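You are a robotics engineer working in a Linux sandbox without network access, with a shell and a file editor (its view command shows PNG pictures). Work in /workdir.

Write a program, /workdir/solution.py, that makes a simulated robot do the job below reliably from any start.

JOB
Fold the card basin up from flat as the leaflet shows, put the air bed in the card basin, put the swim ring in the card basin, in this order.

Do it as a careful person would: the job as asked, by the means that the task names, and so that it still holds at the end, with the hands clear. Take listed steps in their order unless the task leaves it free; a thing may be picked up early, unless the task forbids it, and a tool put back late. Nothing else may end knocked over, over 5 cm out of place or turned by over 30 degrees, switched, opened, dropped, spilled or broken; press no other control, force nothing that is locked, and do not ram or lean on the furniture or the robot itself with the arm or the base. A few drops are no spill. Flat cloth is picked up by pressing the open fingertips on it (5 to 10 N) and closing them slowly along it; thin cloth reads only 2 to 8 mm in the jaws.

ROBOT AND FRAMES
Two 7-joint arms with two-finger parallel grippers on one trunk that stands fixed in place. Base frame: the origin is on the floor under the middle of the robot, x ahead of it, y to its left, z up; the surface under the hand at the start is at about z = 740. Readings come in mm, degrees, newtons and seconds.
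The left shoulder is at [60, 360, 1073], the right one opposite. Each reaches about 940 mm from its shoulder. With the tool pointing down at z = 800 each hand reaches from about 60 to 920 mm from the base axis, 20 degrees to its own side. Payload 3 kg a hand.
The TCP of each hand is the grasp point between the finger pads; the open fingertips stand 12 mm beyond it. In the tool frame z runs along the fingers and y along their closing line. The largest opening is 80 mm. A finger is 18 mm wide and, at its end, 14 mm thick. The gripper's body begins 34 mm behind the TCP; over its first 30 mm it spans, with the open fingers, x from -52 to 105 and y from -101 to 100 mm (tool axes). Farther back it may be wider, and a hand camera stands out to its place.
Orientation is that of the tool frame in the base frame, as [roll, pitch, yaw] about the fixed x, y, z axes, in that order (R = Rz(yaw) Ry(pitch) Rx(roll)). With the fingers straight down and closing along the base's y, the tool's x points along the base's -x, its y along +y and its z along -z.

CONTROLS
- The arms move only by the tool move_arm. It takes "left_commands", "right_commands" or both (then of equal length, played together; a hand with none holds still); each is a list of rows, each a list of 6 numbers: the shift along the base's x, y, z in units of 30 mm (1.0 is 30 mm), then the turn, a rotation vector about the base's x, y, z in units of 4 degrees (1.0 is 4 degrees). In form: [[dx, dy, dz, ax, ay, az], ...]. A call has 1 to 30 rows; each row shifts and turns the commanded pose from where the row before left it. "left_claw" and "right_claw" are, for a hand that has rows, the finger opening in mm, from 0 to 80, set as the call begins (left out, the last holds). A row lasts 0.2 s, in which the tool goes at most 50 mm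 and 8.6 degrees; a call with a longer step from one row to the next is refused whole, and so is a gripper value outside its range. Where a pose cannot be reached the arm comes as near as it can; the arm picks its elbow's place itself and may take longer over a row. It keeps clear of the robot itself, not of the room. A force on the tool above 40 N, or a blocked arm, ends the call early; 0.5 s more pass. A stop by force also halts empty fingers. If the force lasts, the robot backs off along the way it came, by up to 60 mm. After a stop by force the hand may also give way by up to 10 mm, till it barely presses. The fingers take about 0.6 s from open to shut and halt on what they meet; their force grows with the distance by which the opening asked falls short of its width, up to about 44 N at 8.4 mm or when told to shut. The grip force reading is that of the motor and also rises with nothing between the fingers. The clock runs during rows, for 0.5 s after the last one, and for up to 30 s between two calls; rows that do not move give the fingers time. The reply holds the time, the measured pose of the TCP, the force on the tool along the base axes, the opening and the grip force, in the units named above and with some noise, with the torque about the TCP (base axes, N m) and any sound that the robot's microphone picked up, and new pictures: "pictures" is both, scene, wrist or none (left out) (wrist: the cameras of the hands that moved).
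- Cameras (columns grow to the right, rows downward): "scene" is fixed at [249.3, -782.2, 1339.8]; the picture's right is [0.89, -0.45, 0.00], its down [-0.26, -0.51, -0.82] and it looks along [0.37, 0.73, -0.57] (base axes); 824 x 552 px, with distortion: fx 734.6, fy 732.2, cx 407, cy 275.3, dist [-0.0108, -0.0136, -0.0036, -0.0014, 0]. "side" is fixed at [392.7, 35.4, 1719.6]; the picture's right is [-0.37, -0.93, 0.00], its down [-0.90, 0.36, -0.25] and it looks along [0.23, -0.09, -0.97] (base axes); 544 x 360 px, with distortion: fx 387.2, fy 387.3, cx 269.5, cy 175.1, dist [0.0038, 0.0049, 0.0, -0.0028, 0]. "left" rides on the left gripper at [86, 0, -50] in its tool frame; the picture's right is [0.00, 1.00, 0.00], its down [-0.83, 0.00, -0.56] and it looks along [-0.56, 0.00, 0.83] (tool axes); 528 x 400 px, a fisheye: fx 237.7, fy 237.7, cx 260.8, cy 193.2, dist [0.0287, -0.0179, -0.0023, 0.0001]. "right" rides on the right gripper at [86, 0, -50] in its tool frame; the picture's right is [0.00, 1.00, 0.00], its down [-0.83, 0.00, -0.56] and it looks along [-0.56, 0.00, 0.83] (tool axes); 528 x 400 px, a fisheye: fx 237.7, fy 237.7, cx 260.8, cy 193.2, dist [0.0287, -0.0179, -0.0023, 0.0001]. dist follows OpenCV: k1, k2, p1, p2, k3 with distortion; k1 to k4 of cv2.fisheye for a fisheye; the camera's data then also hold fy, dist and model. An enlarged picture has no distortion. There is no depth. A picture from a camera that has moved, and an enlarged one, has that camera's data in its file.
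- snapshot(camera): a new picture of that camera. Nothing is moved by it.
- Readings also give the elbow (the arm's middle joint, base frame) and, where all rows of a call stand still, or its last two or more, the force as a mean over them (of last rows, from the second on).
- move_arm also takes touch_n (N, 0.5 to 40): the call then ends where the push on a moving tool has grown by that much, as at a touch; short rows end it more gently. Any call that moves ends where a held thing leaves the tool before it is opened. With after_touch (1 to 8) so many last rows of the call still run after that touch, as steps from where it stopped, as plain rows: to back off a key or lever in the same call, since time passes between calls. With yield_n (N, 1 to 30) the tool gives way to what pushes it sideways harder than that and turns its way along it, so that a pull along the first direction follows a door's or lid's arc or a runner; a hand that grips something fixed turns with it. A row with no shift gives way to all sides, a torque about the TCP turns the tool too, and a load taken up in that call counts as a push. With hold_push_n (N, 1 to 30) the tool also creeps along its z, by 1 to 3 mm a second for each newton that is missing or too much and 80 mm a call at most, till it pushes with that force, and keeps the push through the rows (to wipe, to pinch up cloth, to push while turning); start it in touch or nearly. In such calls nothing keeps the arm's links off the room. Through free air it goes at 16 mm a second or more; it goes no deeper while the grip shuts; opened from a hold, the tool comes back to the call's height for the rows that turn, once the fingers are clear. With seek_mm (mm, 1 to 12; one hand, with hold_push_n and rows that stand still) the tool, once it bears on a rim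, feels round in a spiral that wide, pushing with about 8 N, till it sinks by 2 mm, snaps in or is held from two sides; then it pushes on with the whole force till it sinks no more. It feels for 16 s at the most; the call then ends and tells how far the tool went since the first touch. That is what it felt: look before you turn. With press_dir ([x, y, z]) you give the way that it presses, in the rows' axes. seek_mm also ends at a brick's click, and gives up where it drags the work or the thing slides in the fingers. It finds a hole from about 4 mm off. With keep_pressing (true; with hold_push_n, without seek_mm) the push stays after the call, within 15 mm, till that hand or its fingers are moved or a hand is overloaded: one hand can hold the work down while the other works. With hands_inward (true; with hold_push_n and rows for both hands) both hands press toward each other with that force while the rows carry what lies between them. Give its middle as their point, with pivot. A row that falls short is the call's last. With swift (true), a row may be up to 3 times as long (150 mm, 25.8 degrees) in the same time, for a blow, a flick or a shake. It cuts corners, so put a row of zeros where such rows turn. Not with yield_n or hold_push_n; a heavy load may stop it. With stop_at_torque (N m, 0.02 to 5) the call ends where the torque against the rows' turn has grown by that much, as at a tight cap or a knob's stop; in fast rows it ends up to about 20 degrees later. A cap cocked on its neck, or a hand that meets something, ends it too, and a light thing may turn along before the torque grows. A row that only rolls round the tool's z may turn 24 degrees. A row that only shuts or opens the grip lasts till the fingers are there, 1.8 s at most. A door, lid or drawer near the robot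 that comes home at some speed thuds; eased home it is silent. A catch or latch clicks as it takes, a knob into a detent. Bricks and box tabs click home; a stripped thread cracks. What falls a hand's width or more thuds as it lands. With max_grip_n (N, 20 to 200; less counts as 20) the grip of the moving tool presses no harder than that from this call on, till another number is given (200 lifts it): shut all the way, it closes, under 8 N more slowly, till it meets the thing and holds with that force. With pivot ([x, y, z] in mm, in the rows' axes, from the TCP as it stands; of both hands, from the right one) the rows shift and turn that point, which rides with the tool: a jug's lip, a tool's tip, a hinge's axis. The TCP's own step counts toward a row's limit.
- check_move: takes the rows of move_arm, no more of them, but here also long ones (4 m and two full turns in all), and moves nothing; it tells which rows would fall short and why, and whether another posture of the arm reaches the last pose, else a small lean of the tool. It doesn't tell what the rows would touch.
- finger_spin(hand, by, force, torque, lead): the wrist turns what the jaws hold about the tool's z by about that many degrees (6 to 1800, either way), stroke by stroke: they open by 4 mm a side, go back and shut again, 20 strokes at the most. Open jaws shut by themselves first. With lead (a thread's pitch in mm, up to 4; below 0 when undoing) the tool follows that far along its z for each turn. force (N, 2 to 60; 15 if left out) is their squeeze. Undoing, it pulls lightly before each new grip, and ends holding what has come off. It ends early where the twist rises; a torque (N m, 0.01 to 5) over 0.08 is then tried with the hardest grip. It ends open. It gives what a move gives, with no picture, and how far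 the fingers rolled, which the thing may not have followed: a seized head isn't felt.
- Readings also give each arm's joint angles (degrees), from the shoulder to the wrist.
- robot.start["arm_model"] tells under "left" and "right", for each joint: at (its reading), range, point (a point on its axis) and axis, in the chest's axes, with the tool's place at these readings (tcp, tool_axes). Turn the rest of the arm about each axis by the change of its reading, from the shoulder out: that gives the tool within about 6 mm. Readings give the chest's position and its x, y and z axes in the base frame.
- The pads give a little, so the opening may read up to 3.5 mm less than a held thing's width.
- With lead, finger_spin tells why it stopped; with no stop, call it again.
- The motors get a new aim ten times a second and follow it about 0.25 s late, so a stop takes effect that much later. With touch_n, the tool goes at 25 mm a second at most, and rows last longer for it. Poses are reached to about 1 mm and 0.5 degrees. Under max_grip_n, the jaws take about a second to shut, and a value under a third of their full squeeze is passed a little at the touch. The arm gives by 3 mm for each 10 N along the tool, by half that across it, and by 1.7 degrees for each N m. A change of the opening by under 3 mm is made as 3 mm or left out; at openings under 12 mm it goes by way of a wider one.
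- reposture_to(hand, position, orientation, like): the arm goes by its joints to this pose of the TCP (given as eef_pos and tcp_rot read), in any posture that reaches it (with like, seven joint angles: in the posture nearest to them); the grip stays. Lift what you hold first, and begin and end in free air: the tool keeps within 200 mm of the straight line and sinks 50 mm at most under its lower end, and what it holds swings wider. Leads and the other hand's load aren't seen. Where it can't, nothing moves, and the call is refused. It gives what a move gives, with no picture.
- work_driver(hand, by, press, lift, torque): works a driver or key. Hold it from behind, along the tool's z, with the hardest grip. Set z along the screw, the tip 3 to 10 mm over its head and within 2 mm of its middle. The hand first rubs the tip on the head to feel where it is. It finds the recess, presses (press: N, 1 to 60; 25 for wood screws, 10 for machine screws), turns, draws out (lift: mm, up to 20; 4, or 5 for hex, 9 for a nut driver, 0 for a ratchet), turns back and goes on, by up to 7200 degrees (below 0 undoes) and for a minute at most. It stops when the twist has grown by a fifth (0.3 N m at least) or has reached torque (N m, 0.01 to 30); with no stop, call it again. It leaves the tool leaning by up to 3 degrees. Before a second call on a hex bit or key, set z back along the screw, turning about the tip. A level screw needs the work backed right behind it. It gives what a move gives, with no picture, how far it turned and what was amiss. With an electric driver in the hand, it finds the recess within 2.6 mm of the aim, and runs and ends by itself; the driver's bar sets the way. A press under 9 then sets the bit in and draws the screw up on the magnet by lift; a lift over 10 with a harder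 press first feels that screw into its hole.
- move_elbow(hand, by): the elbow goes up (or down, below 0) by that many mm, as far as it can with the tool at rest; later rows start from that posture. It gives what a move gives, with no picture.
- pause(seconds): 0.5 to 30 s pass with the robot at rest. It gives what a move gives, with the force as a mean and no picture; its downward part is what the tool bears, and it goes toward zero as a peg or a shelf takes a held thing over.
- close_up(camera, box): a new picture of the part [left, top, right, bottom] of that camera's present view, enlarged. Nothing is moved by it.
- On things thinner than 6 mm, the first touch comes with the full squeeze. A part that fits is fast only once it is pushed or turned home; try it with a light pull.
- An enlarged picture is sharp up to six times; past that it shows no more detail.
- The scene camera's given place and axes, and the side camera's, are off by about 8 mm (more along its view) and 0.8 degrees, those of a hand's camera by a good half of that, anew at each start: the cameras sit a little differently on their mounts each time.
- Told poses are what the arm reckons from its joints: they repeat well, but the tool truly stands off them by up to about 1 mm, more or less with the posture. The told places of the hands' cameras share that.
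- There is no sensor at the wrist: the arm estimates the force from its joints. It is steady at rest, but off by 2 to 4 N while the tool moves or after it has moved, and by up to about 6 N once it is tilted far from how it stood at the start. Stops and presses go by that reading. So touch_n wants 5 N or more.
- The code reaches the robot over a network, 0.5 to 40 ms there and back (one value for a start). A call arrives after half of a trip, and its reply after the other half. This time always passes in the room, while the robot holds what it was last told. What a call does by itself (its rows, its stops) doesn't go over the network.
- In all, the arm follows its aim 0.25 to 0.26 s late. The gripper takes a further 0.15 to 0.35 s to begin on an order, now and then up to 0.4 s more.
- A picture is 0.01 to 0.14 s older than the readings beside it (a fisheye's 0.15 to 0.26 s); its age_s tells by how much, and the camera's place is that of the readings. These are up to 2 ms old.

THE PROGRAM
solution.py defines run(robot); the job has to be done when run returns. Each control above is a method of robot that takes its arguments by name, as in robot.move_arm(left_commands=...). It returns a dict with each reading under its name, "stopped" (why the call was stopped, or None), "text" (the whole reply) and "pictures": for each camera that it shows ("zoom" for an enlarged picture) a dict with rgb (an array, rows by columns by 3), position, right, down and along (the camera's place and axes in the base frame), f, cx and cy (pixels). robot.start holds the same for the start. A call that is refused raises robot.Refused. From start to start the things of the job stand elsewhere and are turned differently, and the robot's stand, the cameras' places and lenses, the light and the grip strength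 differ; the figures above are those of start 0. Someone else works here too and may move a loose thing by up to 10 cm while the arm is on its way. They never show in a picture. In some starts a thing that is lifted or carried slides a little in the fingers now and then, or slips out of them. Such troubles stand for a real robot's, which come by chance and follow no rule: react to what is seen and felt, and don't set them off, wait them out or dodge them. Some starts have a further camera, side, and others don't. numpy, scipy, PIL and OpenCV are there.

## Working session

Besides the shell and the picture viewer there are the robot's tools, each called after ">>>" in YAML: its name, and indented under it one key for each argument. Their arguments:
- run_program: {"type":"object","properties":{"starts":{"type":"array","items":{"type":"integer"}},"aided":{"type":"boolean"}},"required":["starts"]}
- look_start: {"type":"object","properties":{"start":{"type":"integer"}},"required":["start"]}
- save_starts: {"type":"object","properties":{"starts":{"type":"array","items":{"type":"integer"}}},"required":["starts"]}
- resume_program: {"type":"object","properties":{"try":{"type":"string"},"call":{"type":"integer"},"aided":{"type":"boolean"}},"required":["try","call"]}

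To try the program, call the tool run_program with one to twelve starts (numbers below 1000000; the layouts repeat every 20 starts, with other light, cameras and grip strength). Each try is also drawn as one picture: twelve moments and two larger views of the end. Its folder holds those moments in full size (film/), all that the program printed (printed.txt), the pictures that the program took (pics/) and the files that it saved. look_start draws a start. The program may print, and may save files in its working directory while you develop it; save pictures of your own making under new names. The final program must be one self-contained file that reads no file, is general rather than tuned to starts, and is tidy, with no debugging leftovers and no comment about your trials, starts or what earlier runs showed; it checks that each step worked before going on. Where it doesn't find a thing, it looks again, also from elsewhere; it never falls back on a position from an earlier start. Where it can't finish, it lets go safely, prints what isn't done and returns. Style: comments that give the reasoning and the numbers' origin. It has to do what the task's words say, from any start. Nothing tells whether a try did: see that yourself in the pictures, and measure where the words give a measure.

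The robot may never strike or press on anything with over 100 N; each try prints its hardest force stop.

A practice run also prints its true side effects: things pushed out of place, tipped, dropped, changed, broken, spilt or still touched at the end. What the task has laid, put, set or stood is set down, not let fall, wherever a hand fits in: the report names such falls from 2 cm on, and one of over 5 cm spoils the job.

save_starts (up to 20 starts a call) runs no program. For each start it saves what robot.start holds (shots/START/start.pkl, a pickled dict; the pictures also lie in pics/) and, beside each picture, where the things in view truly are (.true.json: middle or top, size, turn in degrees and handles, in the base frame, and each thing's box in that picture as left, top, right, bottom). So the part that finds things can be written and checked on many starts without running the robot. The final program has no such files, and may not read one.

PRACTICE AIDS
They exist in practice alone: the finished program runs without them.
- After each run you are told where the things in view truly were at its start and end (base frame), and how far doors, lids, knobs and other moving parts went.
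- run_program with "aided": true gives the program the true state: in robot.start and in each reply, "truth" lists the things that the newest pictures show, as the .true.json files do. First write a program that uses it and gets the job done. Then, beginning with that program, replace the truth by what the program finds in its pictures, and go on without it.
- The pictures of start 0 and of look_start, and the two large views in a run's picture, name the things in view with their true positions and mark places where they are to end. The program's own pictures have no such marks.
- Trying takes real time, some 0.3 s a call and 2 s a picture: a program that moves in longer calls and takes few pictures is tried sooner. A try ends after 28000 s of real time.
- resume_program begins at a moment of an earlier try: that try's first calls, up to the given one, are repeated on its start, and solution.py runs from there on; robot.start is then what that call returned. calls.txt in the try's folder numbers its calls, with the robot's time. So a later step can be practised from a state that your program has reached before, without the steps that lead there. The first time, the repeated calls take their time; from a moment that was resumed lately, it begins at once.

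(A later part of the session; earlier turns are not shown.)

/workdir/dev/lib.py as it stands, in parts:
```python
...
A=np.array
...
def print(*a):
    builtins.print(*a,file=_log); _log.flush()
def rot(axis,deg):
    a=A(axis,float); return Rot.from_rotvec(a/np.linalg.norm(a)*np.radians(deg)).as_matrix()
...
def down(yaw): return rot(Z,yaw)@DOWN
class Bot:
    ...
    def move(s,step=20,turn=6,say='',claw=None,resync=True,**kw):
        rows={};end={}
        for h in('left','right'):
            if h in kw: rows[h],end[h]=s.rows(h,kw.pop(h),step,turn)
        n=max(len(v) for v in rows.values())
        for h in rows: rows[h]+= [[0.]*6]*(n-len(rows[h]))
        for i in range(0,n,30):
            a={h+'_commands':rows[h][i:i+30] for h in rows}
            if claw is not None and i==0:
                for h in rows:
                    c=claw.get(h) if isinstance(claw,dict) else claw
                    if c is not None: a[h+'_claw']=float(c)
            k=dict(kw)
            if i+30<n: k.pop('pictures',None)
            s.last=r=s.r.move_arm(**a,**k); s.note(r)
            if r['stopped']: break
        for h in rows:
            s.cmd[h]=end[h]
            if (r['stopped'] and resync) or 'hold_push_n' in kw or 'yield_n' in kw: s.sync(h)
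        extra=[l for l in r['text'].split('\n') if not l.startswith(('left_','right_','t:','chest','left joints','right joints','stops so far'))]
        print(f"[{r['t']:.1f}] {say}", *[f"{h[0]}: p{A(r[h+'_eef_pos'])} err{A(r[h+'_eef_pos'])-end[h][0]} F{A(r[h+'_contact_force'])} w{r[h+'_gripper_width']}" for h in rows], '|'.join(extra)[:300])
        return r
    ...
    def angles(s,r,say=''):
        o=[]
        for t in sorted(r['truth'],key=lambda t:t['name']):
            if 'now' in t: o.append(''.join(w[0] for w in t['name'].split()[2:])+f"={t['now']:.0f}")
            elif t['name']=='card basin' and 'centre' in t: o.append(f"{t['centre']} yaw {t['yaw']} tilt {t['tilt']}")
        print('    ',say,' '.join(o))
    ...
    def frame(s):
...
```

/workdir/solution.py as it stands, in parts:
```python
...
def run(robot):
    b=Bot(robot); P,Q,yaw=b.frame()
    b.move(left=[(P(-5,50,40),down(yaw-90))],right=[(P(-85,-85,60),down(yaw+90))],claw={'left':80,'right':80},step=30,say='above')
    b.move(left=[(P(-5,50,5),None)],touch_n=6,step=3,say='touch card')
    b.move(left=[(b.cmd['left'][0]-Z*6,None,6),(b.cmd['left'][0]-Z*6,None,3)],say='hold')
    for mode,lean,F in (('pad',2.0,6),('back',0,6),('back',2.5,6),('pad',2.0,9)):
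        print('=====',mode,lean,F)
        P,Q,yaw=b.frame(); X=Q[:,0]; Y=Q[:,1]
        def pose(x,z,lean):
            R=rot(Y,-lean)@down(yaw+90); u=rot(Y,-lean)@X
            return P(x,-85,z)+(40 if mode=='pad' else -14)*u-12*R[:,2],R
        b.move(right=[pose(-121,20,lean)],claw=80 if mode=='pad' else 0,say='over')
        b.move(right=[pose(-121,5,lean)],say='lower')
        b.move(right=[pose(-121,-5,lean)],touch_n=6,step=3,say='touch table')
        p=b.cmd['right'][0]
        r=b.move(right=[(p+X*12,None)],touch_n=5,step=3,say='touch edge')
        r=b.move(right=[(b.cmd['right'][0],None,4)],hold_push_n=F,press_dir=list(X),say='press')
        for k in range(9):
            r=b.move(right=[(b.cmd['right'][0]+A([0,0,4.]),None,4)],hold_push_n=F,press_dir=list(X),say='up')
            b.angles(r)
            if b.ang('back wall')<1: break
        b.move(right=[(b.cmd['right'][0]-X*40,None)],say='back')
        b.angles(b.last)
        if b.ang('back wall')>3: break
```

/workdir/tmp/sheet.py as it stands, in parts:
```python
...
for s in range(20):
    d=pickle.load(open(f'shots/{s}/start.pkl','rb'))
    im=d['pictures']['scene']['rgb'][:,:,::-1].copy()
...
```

```bash
cd /workdir; ./pl
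```

```text
[3.8] above l: p[583.7 -40.5 780.1] err[1.  0.4 0.1] F[ 1.3 -0.1 -1. ] w80.1 r: p[ 499.  -173.7  799.9] err[-0.9  0.5 -0.1] F[0.  0.2 0.2] w80.1 
[6.4] touch card l: p[583.4 -40.7 754.7] err[0.7 0.2 9.7] F[ 2.1 -0.9  0.9] w80.1 TOUCH 11
[8.8] hold l: p[583.7 -40.9 754.5] err[ 0.3 -0.2  5.8] F[ 0.1  1.4 12.2] w80.1 
===== pad 2.0 6
[9.7] over r: p[ 502.8 -175.1  773.2] err[-1.3 -0.5 -0.2] F[-0.3 -0.2  0.6] w80.1 
[10.5] lower r: p[ 503.7 -174.6  758.1] err[-0.4 -0.  -0.3] F[-0.2  0.1  2. ] w80.1 
[11.7] touch table r: p[ 503.4 -174.7  753.8] err[-0.7 -0.1  5.4] F[-0.2  0.5  1.4] w80.1 TOUCH 4
[13.3] touch edge r: p[ 515.5 -175.3  753.8] err[ 0.1 -0.3  0. ] F[0.3 1.  1.7] w80.1 
[14.6] press r: p[ 524.  -175.5  754.4] err[ 8.6 -0.5  0.6] F[-0.8  1.5  1.4] w80.1 
[16.0] up r: p[ 528.1 -175.7  757.9] err[ 4.1 -0.2 -0.5] F[-0.3  1.   1.6] w80.1 
      [598.0, -92.0, 741.0] yaw 93.0 tilt 0
[17.1] back r: p[ 488.  -174.3  757.9] err[-0.1  0.6  0. ] F[-0.4  0.2  1.5] w80.1 
      [598.0, -92.0, 741.0] yaw 93.0 tilt 0
===== back 0 6
[18.3] over r: p[ 467.8 -184.4  772. ] err[-0.2  0.4  0. ] F[0.1 1.3 1.6] w0.0 
[19.0] lower r: p[ 468.2 -184.8  757.1] err[ 0.2 -0.   0.1] F[0.3 0.1 1.4] w0.0 
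[20.3] touch table r: p[ 468.5 -184.9  752.1] err[ 0.5 -0.1  5.1] F[ 0.1 -0.3  2.7] w0.0 TOUCH 4
[21.9] touch edge r: p[ 480.4 -184.8  752.2] err[-0.1 -0.6  0.1] F[-1.9 -0.3  2.7] w0.0 
[23.2] press r: p[ 483.2 -184.3  752.1] err[ 2.7 -0.1  0. ] F[-2.4 -0.3  2.2] w0.0 
[24.6] up r: p[ 487.  -184.4  756.2] err[ 3.8 -0.1  0.1] F[-1.4  1.7  1.3] w0.0 
      [606.0, -90.0, 741.0] yaw 95.0 tilt 0
[25.7] back r: p[ 446.5 -186.3  755.7] err[-0.6  0.3 -0.5] F[0.6 0.6 1. ] w0.0 
      [607.0, -90.0, 741.0] yaw 95.0 tilt 0
===== back 2.5 6
[26.7] over r: p[ 479.3 -186.2  771.2] err[-0.1  1.1 -0.2] F[0.5 0.7 1.3] w0.0 
[27.4] lower r: p[ 479.4 -187.   756. ] err[-0.   0.3 -0.4] F[0.2 0.9 2.1] w0.0 
[28.6] touch table r: p[ 479.1 -187.4  752.8] err[-0.3 -0.1  6.4] F[-0.9  0.8  2.5] w0.0 TOUCH 3
[30.2] touch edge r: p[ 490.9 -185.7  752.6] err[-0.2  0.6 -0.2] F[-0.1  1.6  0.4] w0.0 
[31.5] press r: p[ 499.4 -184.8  753.2] err[8.3 1.5 0.4] F[0.  1.9 0.9] w0.0 
[32.9] up r: p[ 506.4 -184.   756.9] err[ 7.   0.8 -0.3] F[-0.9  1.4  0.5] w0.0 
      [619.0, -85.0, 741.0] yaw 98.0 tilt 0
[33.8] back r: p[ 466.9 -187.8  757.2] err[ 0.3 -0.2  0.3] F[1.2 1.  0.9] w0.0 
      [619.0, -85.0, 741.0] yaw 98.0 tilt 0
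===== pad 2.0 9
[35.4] over r: p[ 550.5 -181.4  772.7] err[ 0.3 -0.6 -0.7] F[-0.9  0.3  0.9] w79.8 
[36.1] lower r: p[ 550.7 -181.   757.6] err[ 0.5 -0.2 -0.8] F[0.1 1.  1.4] w79.8 
[37.4] touch table r: p[ 550.5 -181.2  754. ] err[ 0.3 -0.4  5.6] F[-1.2  0.1  2. ] w79.8 TOUCH 4
[38.6] touch edge r: p[ 553.9 -180.3  754.1] err[-8.5 -0.8  0.1] F[-0.8  0.1  1.6] w79.8 TOUCH 3
[39.9] press r: p[ 561.5 -179.5  754.1] err[7.6 0.8 0. ] F[-0.2  0.5  0.6] w79.8 
[41.3] up r: p[ 572.1 -177.3  757.9] err[10.6  2.2 -0.2] F[-0.7  0.5  1.1] w79.8 
      [626.0, -84.0, 741.0] yaw 101.0 tilt 0
[42.2] back r: p[ 532.6 -183.7  758.2] err[ 0.1 -0.8  0.3] F[1.1 1.9 0.5] w79.8 
      [626.0, -84.0, 741.0] yaw 101.0 tilt 0
```

```bash
cd /workdir; python3 - <<'E'
s=open('dev/lib.py').read()
s=s.replace("""for h in rows], '|'""","""for h in rows], *[f"({h[0]}F{A(r[h+'_contact_force'])})" for h in ('left','right') if h not in rows], '|'""")
open('dev/lib.py','w').write(s)
s=open('/workdir/solution.py').read()
s=s.replace("b.move(left=[(b.cmd['left'][0]-Z*6,None,6),(b.cmd['left'][0]-Z*6,None,3)],say='hold')","b.move(left=[(b.cmd['left'][0],None,4)],hold_push_n=12,keep_pressing=True,say='hold')\n    b.move(left=[(b.cmd['left'][0],None,6)],hold_push_n=22,keep_pressing=True,say='hold')")
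open('/workdir/solution.py','w').write(s)
E
```

```text
(no output)
```

>>> run_program:
  starts: [14]
  aided: true

```text
start 14: the program ran to its end; ended at 60 s after 45 calls; force stops 0; side effects: card pool is still touched; picture: runs/008_start14/film.png
truly, at the start (base frame, mm): card basin middle [587.0, -91.0, 741.0], turned 89.0 degrees; air bed middle [606.0, -420.0, 749.0], turned -4.0 degrees; card basin top [583.0, -91.0, 742.0], turned 89.0 degrees; swim ring middle [623.0, 167.0, 749.0], turned -88.0 degrees; card basin right back ear middle [499.0, 40.0, 741.0], turned to 0.0 degrees (shut 90.0, open 0.0); card basin left inner wall middle [582.0, -267.0, 741.0], turned to 0.0 degrees (shut 90.0, open 0.0); card basin left wall top middle [583.0, -241.0, 741.0], turned to 0.0 degrees (shut 90.0, open 0.0); card basin left back ear middle [493.0, -218.0, 741.0], turned to 0.0 degrees (shut 90.0, open 0.0); card basin left outer wall middle [584.0, -216.0, 741.0], turned to 0.0 degrees (shut 90.0, open 0.0); card basin back wall middle [495.0, -89.0, 741.0], turned to -0.0 degrees (shut 90.0, open 0.0); card basin right wall top middle [590.0, 59.0, 741.0], turned to 0.0 degrees (shut 90.0, open 0.0); card basin right outer wall middle [590.0, 33.0, 741.0], turned to 0.0 degrees (shut 90.0, open 0.0); card basin right inner wall middle [591.0, 85.0, 741.0], turned to 0.0 degrees (shut 90.0, open 0.0); card basin left front ear middle [674.0, -222.0, 741.0], turned to 0.0 degrees (shut 90.0, open 0.0); card basin right front ear middle [680.0, 35.0, 741.0], turned to 0.0 degrees (shut 90.0, open 0.0)
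truly, at the end (base frame, mm): card basin middle [592.0, -93.0, 741.0], turned 90.0 degrees; air bed middle [606.0, -420.0, 749.0], turned -4.0 degrees; card basin top [588.0, -93.0, 742.0], turned 90.0 degrees; swim ring middle [623.0, 167.0, 749.0], turned -88.0 degrees; card basin left outer wall middle [592.0, -217.0, 741.0], turned to 0.0 degrees (shut 90.0, open 0.0); card basin right outer wall middle [592.0, 32.0, 741.0], turned to 0.0 degrees (shut 90.0, open 0.0); card basin left wall top middle [592.0, -243.0, 741.0], turned to -0.0 degrees (shut 90.0, open 0.0); card basin left back ear middle [502.0, -221.0, 742.0], turned to 0.0 degrees (shut 90.0, open 0.0); card basin right wall top middle [592.0, 58.0, 741.0], turned to -0.0 degrees (shut 90.0, open 0.0); card basin back wall middle [500.0, -93.0, 742.0], turned to 1.4 degrees (shut 90.0, open 0.0); card basin left inner wall middle [592.0, -268.0, 741.0], turned to -0.0 degrees (shut 90.0, open 0.0); card basin front wall middle [684.0, -93.0, 741.0], turned to 0.0 degrees (shut 90.0, open 0.0); card basin right back ear middle [501.0, 36.0, 742.0], turned to 0.0 degrees (shut 90.0, open 0.0); card basin right front ear middle [683.0, 36.0, 741.0], turned to 0.0 degrees (shut 90.0, open 0.0); card basin right inner wall middle [592.0, 83.0, 741.0], turned to -0.0 degrees (shut 90.0, open 0.0); card basin left front ear middle [683.0, -221.0, 741.0], turned to 0.0 degrees (shut 90.0, open 0.0)
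truly, parts that move: card basin right back ear turns from 90 (shut) to 0 (open) degrees: 0 at the start, 0 to 0 on the way, 0 at the end; card basin left inner wall turns from 90 (shut) to 0 (open) degrees: 0 at the start, 0 to 0 on the way, -0 at the end; card basin left wall top turns from 90 (shut) to 0 (open) degrees: 0 at the start, 0 to 0 on the way, -0 at the end; card basin left back ear turns from 90 (shut) to 0 (open) degrees: 0 at the start, 0 to 0 on the way, 0 at the end; card basin left outer wall turns from 90 (shut) to 0 (open) degrees: 0 at the start, 0 to 0 on the way, 0 at the end; card basin back wall turns from 90 (shut) to 0 (open) degrees: -0 at the start, -0 to 12.3 on the way, 1.4 at the end; card basin right wall top turns from 90 (shut) to 0 (open) degrees: 0 at the start, 0 to 0 on the way, -0 at the end; card basin right outer wall turns from 90 (shut) to 0 (open) degrees: 0 at the start, 0 to 0 on the way, 0 at the end
```

```bash
cd /workdir; ./pl
```

```text
[3.9] above l: p[583.1 -40.6 779.6] err[ 0.4  0.3 -0.4] F[ 1.2  0.  -1.3] w80.1 r: p[ 499.2 -173.9  799.7] err[-0.7  0.3 -0.3] F[0.1 0.4 0.3] w80.1 
[6.5] touch card l: p[583.3 -40.2 754.6] err[0.6 0.7 9.6] F[ 2.4 -1.2  1.1] w80.1 (rF[0.2 0.3 0.4]) TOUCH 11
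[7.9] hold l: p[584.  -40.5 754.4] err[ 0.7 -0.3 -0.2] F[-1.   1.8 12.4] w80.1 (rF[0.1 0.2 0.3]) 
[9.6] hold l: p[584.1 -40.5 754.3] err[ 0.1  0.  -0.1] F[-3.7  4.9 22.7] w80.1 (rF[0.2 0.3 0.3]) 
===== pad 2.0 6
[10.6] over r: p[ 503.1 -174.8  773.1] err[-1.   0.5 -0.3] F[-0.5  0.   1.8] w80.1 (lF[-3.3  4.1 22.5]) 
[11.3] lower r: p[ 503.1 -174.4  758.8] err[-1.   0.9  0.4] F[-0.3  0.6  1.7] w80.1 (lF[-4.2  5.4 23.5]) 
[12.7] touch table r: p[ 502.8 -174.5  753.8] err[-1.3  0.8  5.4] F[-0.3  1.2  1.4] w80.1 (lF[-3.5  4.8 22.6]) TOUCH 4
[13.8] touch edge r: p[ 505.5 -175.   753.6] err[-9.3 -0.2 -0.2] F[-1.1  0.   0.5] w80.1 (lF[-3.1  4.9 22.1]) TOUCH 3
[15.2] press r: p[ 509.1 -175.3  753.9] err[ 3.6 -0.3  0.3] F[-1.1  0.5  0.1] w80.1 (lF[-2.6  4.5 21.8]) 
[16.5] up r: p[ 513.3 -175.3  757.9] err[4.2 0.  0. ] F[-0.9  0.4  0.3] w80.1 (lF[-1.8  3.7 21.7]) 
      [588.0, -92.0, 741.0] yaw 89.0 tilt 0
[17.6] back r: p[ 473.6 -175.   757.7] err[ 0.3 -0.5 -0.2] F[1.  0.  1.7] w80.1 (lF[-1.   3.4 20.7]) 
      [588.0, -92.0, 741.0] yaw 89.0 tilt 0
===== back 0 6
[19.1] over r: p[ 451.2 -174.6  771.7] err[-0.2 -0.1 -0.3] F[1.  1.  0.9] w0.0 (lF[-1.3  3.5 21.6]) 
[19.9] lower r: p[ 450.5 -174.   757.1] err[-0.9  0.5  0.1] F[-0.5  0.2  2.1] w0.0 (lF[-1.6  3.5 21.6]) 
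[21.3] touch table r: p[ 450.7 -174.   752.4] err[-0.7  0.5  5.4] F[-0.6  0.6  3. ] w0.0 (lF[-1.9  3.5 22. ]) TOUCH 4
[22.4] touch edge r: p[ 454.3 -174.5  752.3] err[-8.4 -0.3 -0.1] F[-0.6  1.3  1.9] w0.0 (lF[-1.8  3.5 22. ]) TOUCH 3
[23.7] press r: p[ 458.9 -174.6  752.1] err[ 4.6 -0.1 -0.2] F[-4.5  1.7  0.8] w0.0 (lF[-0.2  2.7 20.5]) 
[25.1] up r: p[ 459.5 -175.1  755.4] err[ 0.6 -0.5 -0.7] F[-4.6  0.4 -1.2] w0.0 (lF[-1.   4.1 22.5]) 
      [589.0, -93.0, 741.0] yaw 89.0 tilt 0 bw=4
[26.4] up r: p[ 460.8 -175.7  759.1] err[ 1.3 -0.6 -0.3] F[-4.4  0.2 -1.3] w0.0 (lF[-0.1  3.7 22.1]) 
      [590.0, -93.0, 741.0] yaw 89.0 tilt 0 bw=8
[27.8] up r: p[ 461.7 -175.5  762.2] err[ 0.9  0.2 -0.9] F[-5.9 -2.  -1.7] w0.0 (lF[ 0.2  3.5 21.9]) 
      [590.0, -93.0, 741.0] yaw 89.0 tilt 0 bw=12
[29.1] up r: p[ 465.  -174.6  768.6] err[3.3 0.9 2.4] F[-0.1  0.5  0.1] w0.0 (lF[ 0.9  2.9 21.4]) 
      [590.0, -93.0, 741.0] yaw 89.0 tilt 0
[30.3] back r: p[ 425.  -174.   768.5] err[-0.  -0.1 -0.1] F[0.3 0.2 0.5] w0.0 (lF[ 0.9  1.7 21.3]) 
      [590.0, -93.0, 741.0] yaw 89.0 tilt 0
===== back 2.5 6
[31.2] over r: p[ 454.1 -176.1  770.7] err[ 0.8  0.  -0.7] F[-0.4  0.6  1. ] w0.0 (lF[ 0.5  1.5 21.2]) 
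[32.0] lower r: p[ 453.7 -175.9  755.6] err[ 0.4  0.2 -0.8] F[-0.4  0.8  1. ] w0.0 (lF[ 0.5  1.5 21.6]) 
[33.1] touch table r: p[ 452.9 -176.4  752.8] err[-0.4 -0.3  6.4] F[0.4 1.2 1.1] w0.0 (lF[ 0.9  1.5 21.3]) TOUCH 3
[34.3] touch edge r: p[ 456.2 -175.7  752.7] err[-8.7  0.9 -0.1] F[0.4 1.3 1.9] w0.0 (lF[ 0.   1.7 22.3]) TOUCH 3
[35.6] press r: p[ 460.4 -176.4  752.6] err[ 4.2 -0.7 -0.1] F[-4.8  3.2  3.5] w0.0 (lF[ 1.1  1.7 21.1]) 
[37.0] up r: p[ 461.2 -176.6  755.7] err[ 0.8 -0.2 -0.9] F[-5.4  1.9  0.9] w0.0 (lF[ 1.2  1.4 21.1]) 
      [591.0, -93.0, 741.0] yaw 89.0 tilt 0 bw=3
[38.3] up r: p[ 461.5 -176.7  759.5] err[ 0.3 -0.1 -0.2] F[-4.6  1.3 -0.8] w0.0 (lF[ 1.3  1.3 20.8]) 
      [591.0, -93.0, 741.0] yaw 89.0 tilt 0 bw=8
[39.7] up r: p[ 463.7 -176.1  764.7] err[2.2 0.6 1.2] F[-0.6  1.2  0.5] w0.0 (lF[ 1.5  1.1 20.8]) 
      [591.0, -93.0, 741.0] yaw 89.0 tilt 0
[40.6] back r: p[ 423.7 -176.3  764.8] err[-0.  -0.7  0.1] F[-0.7  0.4  1.1] w0.0 (lF[ 2.   1.1 20.4]) 
      [591.0, -93.0, 741.0] yaw 89.0 tilt 0
===== pad 2.0 9
[42.2] over r: p[ 507.7 -177.   772.8] err[-0.7 -0.1 -0.6] F[0.  1.7 0.7] w79.8 (lF[ 1.   1.2 21.6]) 
[42.9] lower r: p[ 508.7 -177.4  758.1] err[ 0.3 -0.5 -0.3] F[0.3 1.8 2.7] w79.8 (lF[ 1.2  1.5 21.7]) 
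[44.2] touch table r: p[ 507.8 -177.4  754.3] err[-0.6 -0.5  5.9] F[0.3 1.3 1.1] w79.8 (lF[ 1.2  1.3 21.1]) TOUCH 4
[45.4] touch edge r: p[ 510.8 -177.1  754.5] err[-9.   0.5  0.2] F[0.  1.2 1.9] w79.8 (lF[ 0.9  1.5 21.7]) TOUCH 3
[46.7] press r: p[ 514.6 -177.2  754. ] err[ 3.8 -0.1 -0.5] F[-6.1  1.6  4.2] w80.1 (lF[ 1.9  0.8 20.6]) 
[48.0] up r: p[ 519.4 -176.8  758.1] err[4.8 0.4 0.1] F[0.5 1.8 2.9] w79.8 (lF[ 1.6  1.3 23.2]) 
      [592.0, -93.0, 741.0] yaw 90.0 tilt 0 bw=1
[49.4] up r: p[ 531.9 -178.   761.9] err[12.5 -1.2 -0.2] F[0.  1.5 1.6] w79.8 (lF[ 2.3  0.9 22.7]) 
      [592.0, -93.0, 741.0] yaw 90.0 tilt 0 bw=1
[50.7] up r: p[ 544.3 -177.6  766.3] err[12.4  0.4  0.4] F[0.2 1.7 0.7] w79.8 (lF[ 2.5  0.9 22.3]) 
      [592.0, -93.0, 741.0] yaw 90.0 tilt 0 bw=1
[52.1] up r: p[ 556.  -177.7  770.4] err[11.7 -0.1  0.1] F[0.8 0.4 0.9] w79.8 (lF[ 2.4  1.  22.4]) 
      [592.0, -93.0, 741.0] yaw 90.0 tilt 0 bw=1
[53.4] up r: p[ 568.9 -177.6  774.2] err[12.9  0.1 -0.2] F[0.1 1.4 1.3] w79.8 (lF[ 2.4  1.4 22.9]) 
      [592.0, -93.0, 741.0] yaw 90.0 tilt 0 bw=1
[54.8] up r: p[ 580.5 -178.4  778.2] err[11.6 -0.8  0. ] F[-1.1  0.4  1.8] w79.8 (lF[ 2.4  1.2 22.5]) 
      [592.0, -93.0, 741.0] yaw 90.0 tilt 0 bw=1
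[56.1] up r: p[ 590.8 -178.9  781.8] err[10.3 -0.5 -0.4] F[-0.5  0.8  2.3] w79.8 (lF[ 2.7  0.8 22.2]) 
      [592.0, -93.0, 741.0] yaw 90.0 tilt 0 bw=1
[57.5] up r: p[ 601.4 -178.8  786.2] err[10.6  0.1  0.4] F[-1.1  1.   0.3] w79.8 (lF[ 2.9  1.  22.4]) 
      [592.0, -93.0, 741.0] yaw 90.0 tilt 0 bw=1
[58.8] up r: p[ 608.2 -178.7  789.9] err[ 6.8  0.1 -0.3] F[-1.   0.1  1.4] w79.8 (lF[ 2.8  0.9 22.5]) 
      [592.0, -93.0, 741.0] yaw 90.0 tilt 0 bw=1
[59.8] back r: p[ 568.3 -178.4  790.2] err[ 0.1 -0.2  0.3] F[ 0.8 -0.1  1.4] w79.8 (lF[ 3.   1.2 22.1]) 
      [592.0, -93.0, 741.0] yaw 90.0 tilt 0 bw=1
```

```bash
cd /workdir; cat > dev/cam.py <<'E'
import numpy as np, cv2
def project(pic, pts):
    d=np.asarray(pts,float)-pic['position']
    x,y,z=d@pic['right'],d@pic['down'],d@pic['along']
    k=pic.get('dist'); f=pic['f']; fy=pic.get('fy',f)
    if pic.get('model')=='fisheye':
        r=np.hypot(x,y)+1e-9; t=np.arctan2(r,z); t2=t*t
        td=t*(1+t2*(k[0]+t2*(k[1]+t2*(k[2]+t2*k[3]))))
        u,v=x/r*td,y/r*td; ok=t<1.15
    else:
        ok=z>1; z=np.where(ok,z,1); u,v=x/z,y/z
        if k is not None:
            r2=u*u+v*v; ok&=r2<1.2; g=1+r2*(k[0]+r2*(k[1]+r2*k[4]))
            u,v=u*g+2*k[2]*u*v+k[3]*(r2+2*u*u), v*g+k[2]*(r2+2*v*v)+2*k[3]*u*v
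    return np.stack([pic['cx']+f*u,pic['cy']+fy*v],-1),ok
def topview(pic,x0,x1,y0,y1,mm=2,z=741):
    xs=np.arange(x1,x0,-mm); ys=np.arange(y1,y0,-mm)
    X,Y=np.meshgrid(xs,ys,indexing='ij')
    uv,ok=project(pic,np.stack([X,Y,np.full(X.shape,float(z))],-1))
    uv[~ok]=-100
    return cv2.remap(pic['rgb'],uv[...,0].astype('f4'),uv[...,1].astype('f4'),cv2.INTER_LINEAR)
E
cat > tmp/top.py <<'E'
import sys; sys.path.insert(0,'dev')
from cam import *; import pickle
ims=[]
for s in range(20):
    d=pickle.load(open(f'shots/{s}/start.pkl','rb'))
    im=topview(d['pictures']['scene'],250,950,-600,500,2.8)[:,:,::-1].copy()
    for x in range(300,1000,100): 
        v=int((950-x)/2.8); cv2.line(im,(0,v),(12,v),(0,0,255)); cv2.putText(im,str(x),(13,v+3),0,.3,(0,0,255))
    cv2.line(im,(int(500/2.8),235),(int(500/2.8),250),(0,0,255))
    cv2.putText(im,str(s),(350,20),0,.6,(0,0,255),2)
    ims.append(im)
cv2.imwrite('tmp/top.png',np.vstack([np.hstack(ims[i:i+4]) for i in range(0,20,4)]))
E
python3 tmp/top.py
```

```text
(no output)
```

View /workdir/tmp/top.png

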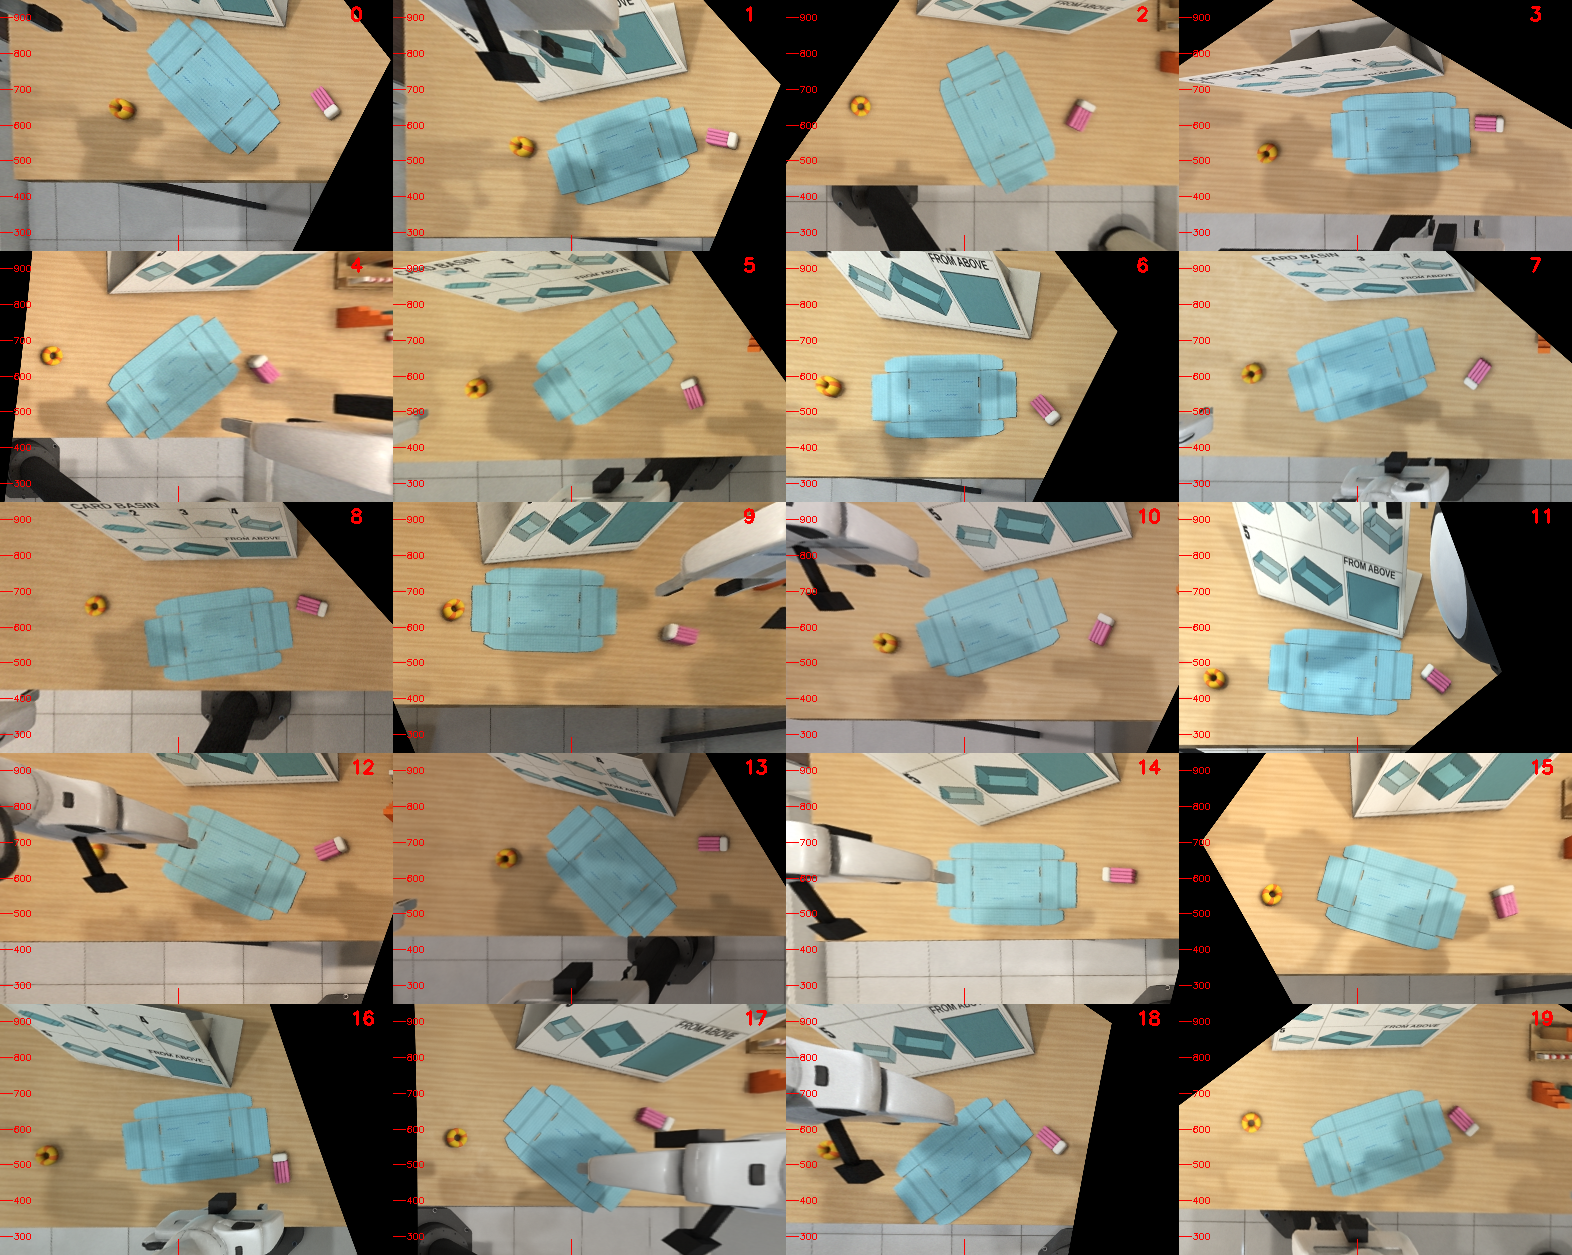

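```bash
cd /workdir; cat > solution.py <<'E'
import sys; sys.path.insert(0,'/workdir/dev')
from lib import *
def run(robot):
    b=Bot(robot); P,Q,yaw=b.frame()
    b.move(left=[(P(-5,50,40),down(yaw-90))],right=[(P(-200,-85,90),down(yaw+90))],claw={'left':80,'right':80},step=30,say='above')
    b.move(left=[(P(-5,50,5),None)],touch_n=6,step=3,say='touch card')
    b.move(left=[(b.cmd['left'][0],None,4)],hold_push_n=8,keep_pressing=True,say='hold')
    b.move(left=[(b.cmd['left'][0]+A([-95,0,0]),None)],step=8,hold_push_n=8,keep_pressing=True,say='drag')
    b.move(left=[(b.cmd['left'][0],None,4)],hold_push_n=16,keep_pressing=True,say='hold')
    b.angles(b.last)
    P,Q,yaw=b.frame(); X=Q[:,0]; Y=Q[:,1]
    def pose(th,lean=40,r=35):
        R=rot(Y,-lean)@down(yaw+90); u=rot(Y,-lean)@X; t=np.radians(th)
        if th<90-lean: tip=P(-68.5-47*np.cos(t),-85,1+47*np.sin(t))+12*R[:,2]-u
        else: tip=P(-68.5-r*np.cos(t)-np.sin(t),-85,1+r*np.sin(t)-np.cos(t))
        return tip+40*u-12*R[:,2],R
    p,R=pose(-8)
    b.move(right=[(p-X*25+Z*60,R),(p-X*25,R),(p,R)],say='under')
    cur=-8
    for th in (10,20,30,45,60,75,90,105,120,135):
        way=[pose(t)+(2,) for t in np.linspace(cur,th,int(abs(th-cur)/10)+2)[1:]]
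        r=b.move(right=way+[pose(th)+(3,)],say=f'th {th}')
        b.angles(r)
        cur=max(-8,th-65)
        way=[pose(t)+(1,) for t in np.linspace(th,cur,8)[1:]]
        r=b.move(right=way+[pose(cur)+(3,)],say=f'back {cur}')
        b.angles(r)
    for i in range(3):
        r=robot.pause(seconds=10); b.angles(r)
E
```

```text
(no output)
```

>>> run_program:
  starts: [14]
  aided: true

```text
start 14: the program ran to its end; ended at 111 s after 29 calls; force stops 0; side effects: card pool is still touched; card pool back is still touched; picture: runs/009_start14/film.png
truly, at the start (base frame, mm): card basin middle [587.0, -91.0, 741.0], turned 89.0 degrees; air bed middle [606.0, -420.0, 749.0], turned -4.0 degrees; card basin top [583.0, -91.0, 742.0], turned 89.0 degrees; swim ring middle [623.0, 167.0, 749.0], turned -88.0 degrees; card basin right back ear middle [499.0, 40.0, 741.0], turned to 0.0 degrees (shut 90.0, open 0.0); card basin left inner wall middle [582.0, -267.0, 741.0], turned to 0.0 degrees (shut 90.0, open 0.0); card basin left wall top middle [583.0, -241.0, 741.0], turned to 0.0 degrees (shut 90.0, open 0.0); card basin left back ear middle [493.0, -218.0, 741.0], turned to 0.0 degrees (shut 90.0, open 0.0); card basin left outer wall middle [584.0, -216.0, 741.0], turned to 0.0 degrees (shut 90.0, open 0.0); card basin back wall middle [495.0, -89.0, 741.0], turned to -0.0 degrees (shut 90.0, open 0.0); card basin right wall top middle [590.0, 59.0, 741.0], turned to 0.0 degrees (shut 90.0, open 0.0); card basin right outer wall middle [590.0, 33.0, 741.0], turned to 0.0 degrees (shut 90.0, open 0.0); card basin right inner wall middle [591.0, 85.0, 741.0], turned to 0.0 degrees (shut 90.0, open 0.0); card basin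 left front ear middle [674.0, -222.0, 741.0], turned to 0.0 degrees (shut 90.0, open 0.0); card basin right front ear middle [680.0, 35.0, 741.0], turned to 0.0 degrees (shut 90.0, open 0.0)
truly, at the end (base frame, mm): card basin middle [530.0, -84.0, 741.0], turned 98.0 degrees; air bed middle [606.0, -420.0, 749.0], turned -4.0 degrees; card basin top [527.0, -85.0, 742.0], turned 98.0 degrees; swim ring middle [623.0, 167.0, 749.0], turned -88.0 degrees; card basin back wall middle [439.0, -97.0, 741.0], turned to -0.0 degrees (shut 90.0, open 0.0); card basin left back ear middle [458.0, -224.0, 741.0], turned to 0.2 degrees (shut 90.0, open 0.0); card basin right outer wall middle [514.0, 39.0, 741.0], turned to 0.9 degrees (shut 90.0, open 0.0); card basin right back ear middle [423.0, 31.0, 742.0], turned to 1.2 degrees (shut 90.0, open 0.0); card basin left outer wall middle [547.0, -208.0, 741.0], turned to 0.0 degrees (shut 90.0, open 0.0); card basin right wall top middle [510.0, 65.0, 742.0], turned to -0.0 degrees (shut 90.0, open 0.0); card basin left wall top middle [551.0, -233.0, 741.0], turned to -0.0 degrees (shut 90.0, open 0.0); card basin left inner wall middle [554.0, -258.0, 741.0], turned to -0.0 degrees (shut 90.0, open 0.0); card basin right inner wall middle [507.0, 90.0, 742.0], turned to -0.0 degrees (shut 90.0, open 0.0); card basin front wall middle [622.0, -72.0, 741.0], turned to 0.0 degrees (shut 90.0, open 0.0); card basin right front ear middle [603.0, 55.0, 742.0], turned to 1.2 degrees (shut 90.0, open 0.0); card basin left front ear middle [638.0, -199.0, 741.0], turned to 0.0 degrees (shut 90.0, open 0.0)
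truly, parts that move: card basin right back ear turns from 90 (shut) to 0 (open) degrees: 0 at the start, 0 to 5.1 on the way, 1.2 at the end; card basin left inner wall turns from 90 (shut) to 0 (open) degrees: 0 at the start, 0 to 0 on the way, -0 at the end; card basin left wall top turns from 90 (shut) to 0 (open) degrees: 0 at the start, 0 to 0 on the way, -0 at the end; card basin left back ear turns from 90 (shut) to 0 (open) degrees: 0 at the start, 0 to 0.2 on the way, 0.2 at the end; card basin left outer wall turns from 90 (shut) to 0 (open) degrees: 0 at the start, 0 to 0 on the way, 0 at the end; card basin back wall turns from 90 (shut) to 0 (open) degrees: -0 at the start, -0 to 10.7 on the way, -0 at the end; card basin right wall top turns from 90 (shut) to 0 (open) degrees: 0 at the start, 0 to 0 on the way, -0 at the end; card basin right outer wall turns from 90 (shut) to 0 (open) degrees: 0 at the start, 0 to 5.7 on the way, 0.9 at the end
```

```bash
cd /workdir; ./pl
```

```text
[3.8] above l: p[582.9 -40.  780. ] err[0.2 0.9 0. ] F[ 1.4  0.2 -1.1] w80.1 r: p[ 385.1 -170.8  829.8] err[ 0.2  1.  -0.2] F[0.  0.1 0.4] w80.1 
[6.5] touch card l: p[583.1 -40.2 754.7] err[0.4 0.7 9.7] F[ 2.4 -1.6  0.7] w80.1 (rF[0.  0.4 0.4]) TOUCH 11
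[7.8] hold l: p[583.4 -40.4 754.5] err[ 0.3 -0.2 -0.2] F[-0.3  0.4  8.8] w80.1 (rF[0.1 0.4 0.5]) 
[10.8] drag l: p[490.3 -40.5 754.5] err[ 1.9 -0.1  0. ] F[3.4 0.5 6.6] w79.5 (rF[0.2 0.3 0.5]) 
[12.1] hold l: p[490.3 -40.5 754.4] err[ 0.   0.  -0.1] F[ 1.   2.6 15.8] w79.5 (rF[0.4 0.4 0.6]) 
      [527.0, -89.0, 741.0] yaw 94.0 tilt 0
[15.4] under r: p[ 448.  -179.   759.4] err[ 0.   0.4 -0.1] F[-0.5  2.4  0.7] w80.1 (lF[ 0.8  2.2 15.9]) 
[17.3] th 10 r: p[ 447.6 -179.2  772.4] err[-0.6  0.2 -1.8] F[-2.1 -0.2 -3. ] w80.1 (lF[ 1.9  3.1 15.9]) 
      [527.0, -89.0, 742.0] yaw 94.0 tilt 1 bw=4 rfe=1 row=1
[19.9] back -8 r: p[ 448.  -178.4  759.4] err[ 0.   1.  -0.1] F[0.6 1.2 2.4] w80.1 (lF[ 0.8  2.3 15.8]) 
      [527.0, -89.0, 741.0] yaw 94.0 tilt 0 rfe=1 row=1
[22.2] th 20 r: p[ 449.4 -179.4  780.1] err[-0.9 -0.2 -2. ] F[-4.  -0.6 -3.6] w80.1 (lF[ 3.8  2.4 17. ]) 
      [528.0, -89.0, 745.0] yaw 95.0 tilt 2 bw=6 rbe=2 rfe=2 row=2
[24.8] back -8 r: p[ 448.2 -178.9  759.2] err[ 0.2  0.5 -0.3] F[-0.5  1.5  1.6] w80.1 (lF[ 1.2  0.8 17. ]) 
      [528.0, -89.0, 741.0] yaw 95.0 tilt 0 rbe=1 rfe=1 row=1
[27.5] th 30 r: p[ 452.2 -179.3  786.9] err[-1.6 -0.3 -2.7] F[-4.7 -0.2 -3.4] w80.1 (lF[ 6.7  0.7 15.4]) 
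      [531.0, -88.0, 747.0] yaw 96.0 tilt 4 bw=8 rbe=3 rfe=4 row=4
[30.0] back -8 r: p[ 448.7 -178.8  758.9] err[ 0.7  0.6 -0.6] F[0.1 1.4 1.8] w80.1 (lF[ 1.4 -0.9 14.7]) 
      [529.0, -88.0, 741.0] yaw 95.0 tilt 0 rbe=1 rfe=1 row=1
[33.6] th 45 r: p[ 459.  -178.5  796.9] err[-2.2 -0.  -2.4] F[-6.9 -0.7 -3.6] w80.1 (lF[ 9.1 -0.9 15.7]) 
      [534.0, -84.0, 751.0] yaw 99.0 tilt 6 bw=11 rbe=5 rfe=6 row=6
[36.1] back -8 r: p[ 448.2 -178.5  759.1] err[ 0.2  0.9 -0.4] F[-0.3  1.6  2.4] w80.1 (lF[ 0.2  0.2 16.6]) 
      [530.0, -84.0, 741.0] yaw 98.0 tilt 0 rbe=1 rfe=1 row=1
[40.1] th 60 r: p[ 469.5 -176.7  805.8] err[0.4 1.2 0.1] F[0.2 1.1 1.5] w80.1 (lF[ 1.  -0.2 16.1]) 
      [530.0, -84.0, 741.0] yaw 98.0 tilt 0 rbe=1 rfe=1 row=1
[42.6] back -5 r: p[ 448.2 -178.4  761.8] err[ 0.5  1.  -0.2] F[-0.4  2.4  2.7] w80.1 (lF[ 1.  -0.3 16.3]) 
      [530.0, -84.0, 741.0] yaw 98.0 tilt 0 rbe=1 rfe=1 row=1
[47.4] th 75 r: p[ 477.7 -176.8  809.1] err[ 0.2  0.5 -0.4] F[0.5 2.9 2.7] w80.1 (lF[ 1.  -0.3 16.3]) 
      [530.0, -84.0, 741.0] yaw 98.0 tilt 0 rbe=1 rfe=1 row=1
[49.9] back 10 r: p[ 448.3 -177.7  773.7] err[ 0.1  1.7 -0.5] F[0.4 1.7 2.5] w80.1 (lF[ 1.1 -0.3 16.4]) 
      [530.0, -84.0, 741.0] yaw 98.0 tilt 0 rbe=1 rfe=1 row=1
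[54.7] th 90 r: p[ 486.8 -175.   810.6] err[ 0.3  1.7 -0.3] F[-0.1  1.4  1.4] w80.1 (lF[ 1.1 -0.2 16.2]) 
      [530.0, -84.0, 741.0] yaw 98.0 tilt 0 rbe=1 rfe=1 row=1
[57.2] back 25 r: p[ 452.  -177.7  785.5] err[ 0.1  1.4 -0.4] F[0.3 2.9 2.5] w80.1 (lF[ 1.1 -0.2 16.5]) 
      [530.0, -84.0, 741.0] yaw 98.0 tilt 0 rbe=1 rfe=1 row=1
[62.0] th 105 r: p[ 495.7 -174.4  810. ] err[0.2 1.7 0. ] F[-0.3  1.7  1.5] w80.1 (lF[ 1.  -0.3 16.2]) 
      [530.0, -84.0, 741.0] yaw 98.0 tilt 0 rbe=1 rfe=1 row=1
[64.5] back 40 r: p[ 458.8 -176.7  795.9] err[ 0.3  2.  -0.4] F[0.5 1.8 1.3] w80.1 (lF[ 1.1 -0.3 16.4]) 
      [530.0, -84.0, 741.0] yaw 98.0 tilt 0 rbe=1 rfe=1 row=1
[69.2] th 120 r: p[ 504.6 -173.1  805.8] err[ 0.5  2.4 -0.9] F[-0.3  2.2  1.8] w80.1 (lF[ 1.2 -0.3 16.3]) 
      [530.0, -84.0, 741.0] yaw 98.0 tilt 0 rbe=1 rfe=1 row=1
[71.8] back 55 r: p[ 467.  -176.2  804.1] err[0.4 1.9 0.1] F[0.  0.2 2. ] w80.1 (lF[ 1.1 -0.4 16.3]) 
      [530.0, -84.0, 741.0] yaw 98.0 tilt 0 rbe=1 rfe=1 row=1
[76.5] th 135 r: p[ 511.7 -172.7  800.7] err[ 0.3  2.3 -0.7] F[1.1 2.4 1.5] w80.1 (lF[ 1.4 -0.2 16.3]) 
      [530.0, -84.0, 741.0] yaw 98.0 tilt 0 rbe=1 rfe=1 row=1
[79.1] back 70 r: p[ 474.7 -175.1  807.9] err[ 0.1  2.4 -0.6] F[1.2 2.1 1.5] w80.1 (lF[ 1.3 -0.4 16.4]) 
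      [530.0, -84.0, 741.0] yaw 98.0 tilt 0 rbe=1 rfe=1 row=1
      [530.0, -84.0, 741.0] yaw 98.0 tilt 0 rbe=1 rfe=1 row=1
      [530.0, -84.0, 741.0] yaw 98.0 tilt 0 rbe=1 rfe=1 row=1
      [530.0, -84.0, 741.0] yaw 98.0 tilt 0 rbe=1 rfe=1 row=1
```

```bash
cd /workdir; cat > solution.py <<'E'
import sys; sys.path.insert(0,'/workdir/dev')
from lib import *
def run(robot):
    b=Bot(robot); P,Q,yaw=b.frame()
    b.move(left=[(P(0,0,40),down(yaw))],right=[(P(-150,-285,150),down(yaw+90))],claw={'left':80,'right':80},step=30,say='above')
    d=-1
    for claw,lean,N in ((0,0,3),(0,0,15),(80,0,4),(80,0,15),(80,10,4),(80,10,15),(80,-10,8),(0,15,8),(0,-15,8),(80,3,8)):
        P,Q,yaw=b.frame(); c0=P(0,0,0)
        R=rot(Q[:,1],lean)@down(yaw)
        b.move(left=[(P(0,0,24),R)],claw=claw,say=f'==== claw {claw} lean {lean} N {N}')
        b.move(left=[(P(0,0,5),None)],touch_n=6,step=3,say='touch card')
        b.move(left=[(b.cmd['left'][0],None,4)],hold_push_n=N,press_dir=[0,0,-1],keep_pressing=True,say='hold')
        b.move(left=[(b.cmd['left'][0]+A([40*d,0,0]),None)],step=5,hold_push_n=N,press_dir=[0,0,-1],keep_pressing=True,say='drag')
        b.move(left=[(b.cmd['left'][0]+A([0,0,12]),None)],say='up')
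        P,Q,y2=b.frame(); print('   >>> moved',P(0,0,0)-c0,round(y2-yaw,1))
        d=-d
E
```

```text
(no output)
```

>>> run_program:
  starts: [14]
  aided: true

```text
start 14: the program ran to its end; ended at 72 s after 51 calls; force stops 0; side effects: none; picture: runs/010_start14/film.png
truly, at the start (base frame, mm): card basin middle [587.0, -91.0, 741.0], turned 89.0 degrees; air bed middle [606.0, -420.0, 749.0], turned -4.0 degrees; card basin top [583.0, -91.0, 742.0], turned 89.0 degrees; swim ring middle [623.0, 167.0, 749.0], turned -88.0 degrees; card basin right back ear middle [499.0, 40.0, 741.0], turned to 0.0 degrees (shut 90.0, open 0.0); card basin left inner wall middle [582.0, -267.0, 741.0], turned to 0.0 degrees (shut 90.0, open 0.0); card basin left wall top middle [583.0, -241.0, 741.0], turned to 0.0 degrees (shut 90.0, open 0.0); card basin left back ear middle [493.0, -218.0, 741.0], turned to 0.0 degrees (shut 90.0, open 0.0); card basin left outer wall middle [584.0, -216.0, 741.0], turned to 0.0 degrees (shut 90.0, open 0.0); card basin back wall middle [495.0, -89.0, 741.0], turned to -0.0 degrees (shut 90.0, open 0.0); card basin right wall top middle [590.0, 59.0, 741.0], turned to 0.0 degrees (shut 90.0, open 0.0); card basin right outer wall middle [590.0, 33.0, 741.0], turned to 0.0 degrees (shut 90.0, open 0.0); card basin right inner wall middle [591.0, 85.0, 741.0], turned to 0.0 degrees (shut 90.0, open 0.0); card basin left front ear middle [674.0, -222.0, 741.0], turned to 0.0 degrees (shut 90.0, open 0.0); card basin right front ear middle [680.0, 35.0, 741.0], turned to 0.0 degrees (shut 90.0, open 0.0)
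truly, at the end (base frame, mm): card basin middle [620.0, -106.0, 741.0], turned 88.0 degrees; air bed middle [606.0, -420.0, 749.0], turned -4.0 degrees; card basin top [616.0, -106.0, 742.0], turned 88.0 degrees; swim ring middle [623.0, 167.0, 749.0], turned -88.0 degrees; card basin front wall middle [712.0, -109.0, 741.0], turned to 0.0 degrees (shut 90.0, open 0.0); card basin back wall middle [528.0, -103.0, 741.0], turned to 0.0 degrees (shut 90.0, open 0.0); card basin right outer wall middle [624.0, 18.0, 741.0], turned to 0.0 degrees (shut 90.0, open 0.0); card basin left outer wall middle [616.0, -230.0, 741.0], turned to 0.0 degrees (shut 90.0, open 0.0); card basin right wall top middle [625.0, 44.0, 741.0], turned to 0.0 degrees (shut 90.0, open 0.0); card basin right front ear middle [715.0, 20.0, 741.0], turned to 0.0 degrees (shut 90.0, open 0.0); card basin left wall top middle [616.0, -256.0, 741.0], turned to -0.0 degrees (shut 90.0, open 0.0); card basin left front ear middle [707.0, -237.0, 741.0], turned to 0.0 degrees (shut 90.0, open 0.0); card basin right back ear middle [534.0, 25.0, 741.0], turned to 0.0 degrees (shut 90.0, open 0.0); card basin left back ear middle [526.0, -232.0, 741.0], turned to 0.0 degrees (shut 90.0, open 0.0); card basin right inner wall middle [626.0, 70.0, 741.0], turned to 0.0 degrees (shut 90.0, open 0.0); card basin left inner wall middle [615.0, -282.0, 741.0], turned to -0.0 degrees (shut 90.0, open 0.0)
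truly, parts that move: card basin right back ear turns from 90 (shut) to 0 (open) degrees: 0 at the start, 0 to 0 on the way, 0 at the end; card basin left inner wall turns from 90 (shut) to 0 (open) degrees: 0 at the start, 0 to 0 on the way, -0 at the end; card basin left wall top turns from 90 (shut) to 0 (open) degrees: 0 at the start, 0 to 0 on the way, -0 at the end; card basin left back ear turns from 90 (shut) to 0 (open) degrees: 0 at the start, 0 to 0 on the way, 0 at the end; card basin left outer wall turns from 90 (shut) to 0 (open) degrees: 0 at the start, 0 to 0 on the way, 0 at the end; card basin back wall turns from 90 (shut) to 0 (open) degrees: -0 at the start, -0 to -0 on the way, 0 at the end; card basin right wall top turns from 90 (shut) to 0 (open) degrees: 0 at the start, 0 to 0 on the way, 0 at the end; card basin right outer wall turns from 90 (shut) to 0 (open) degrees: 0 at the start, 0 to 0 on the way, 0 at the end
```

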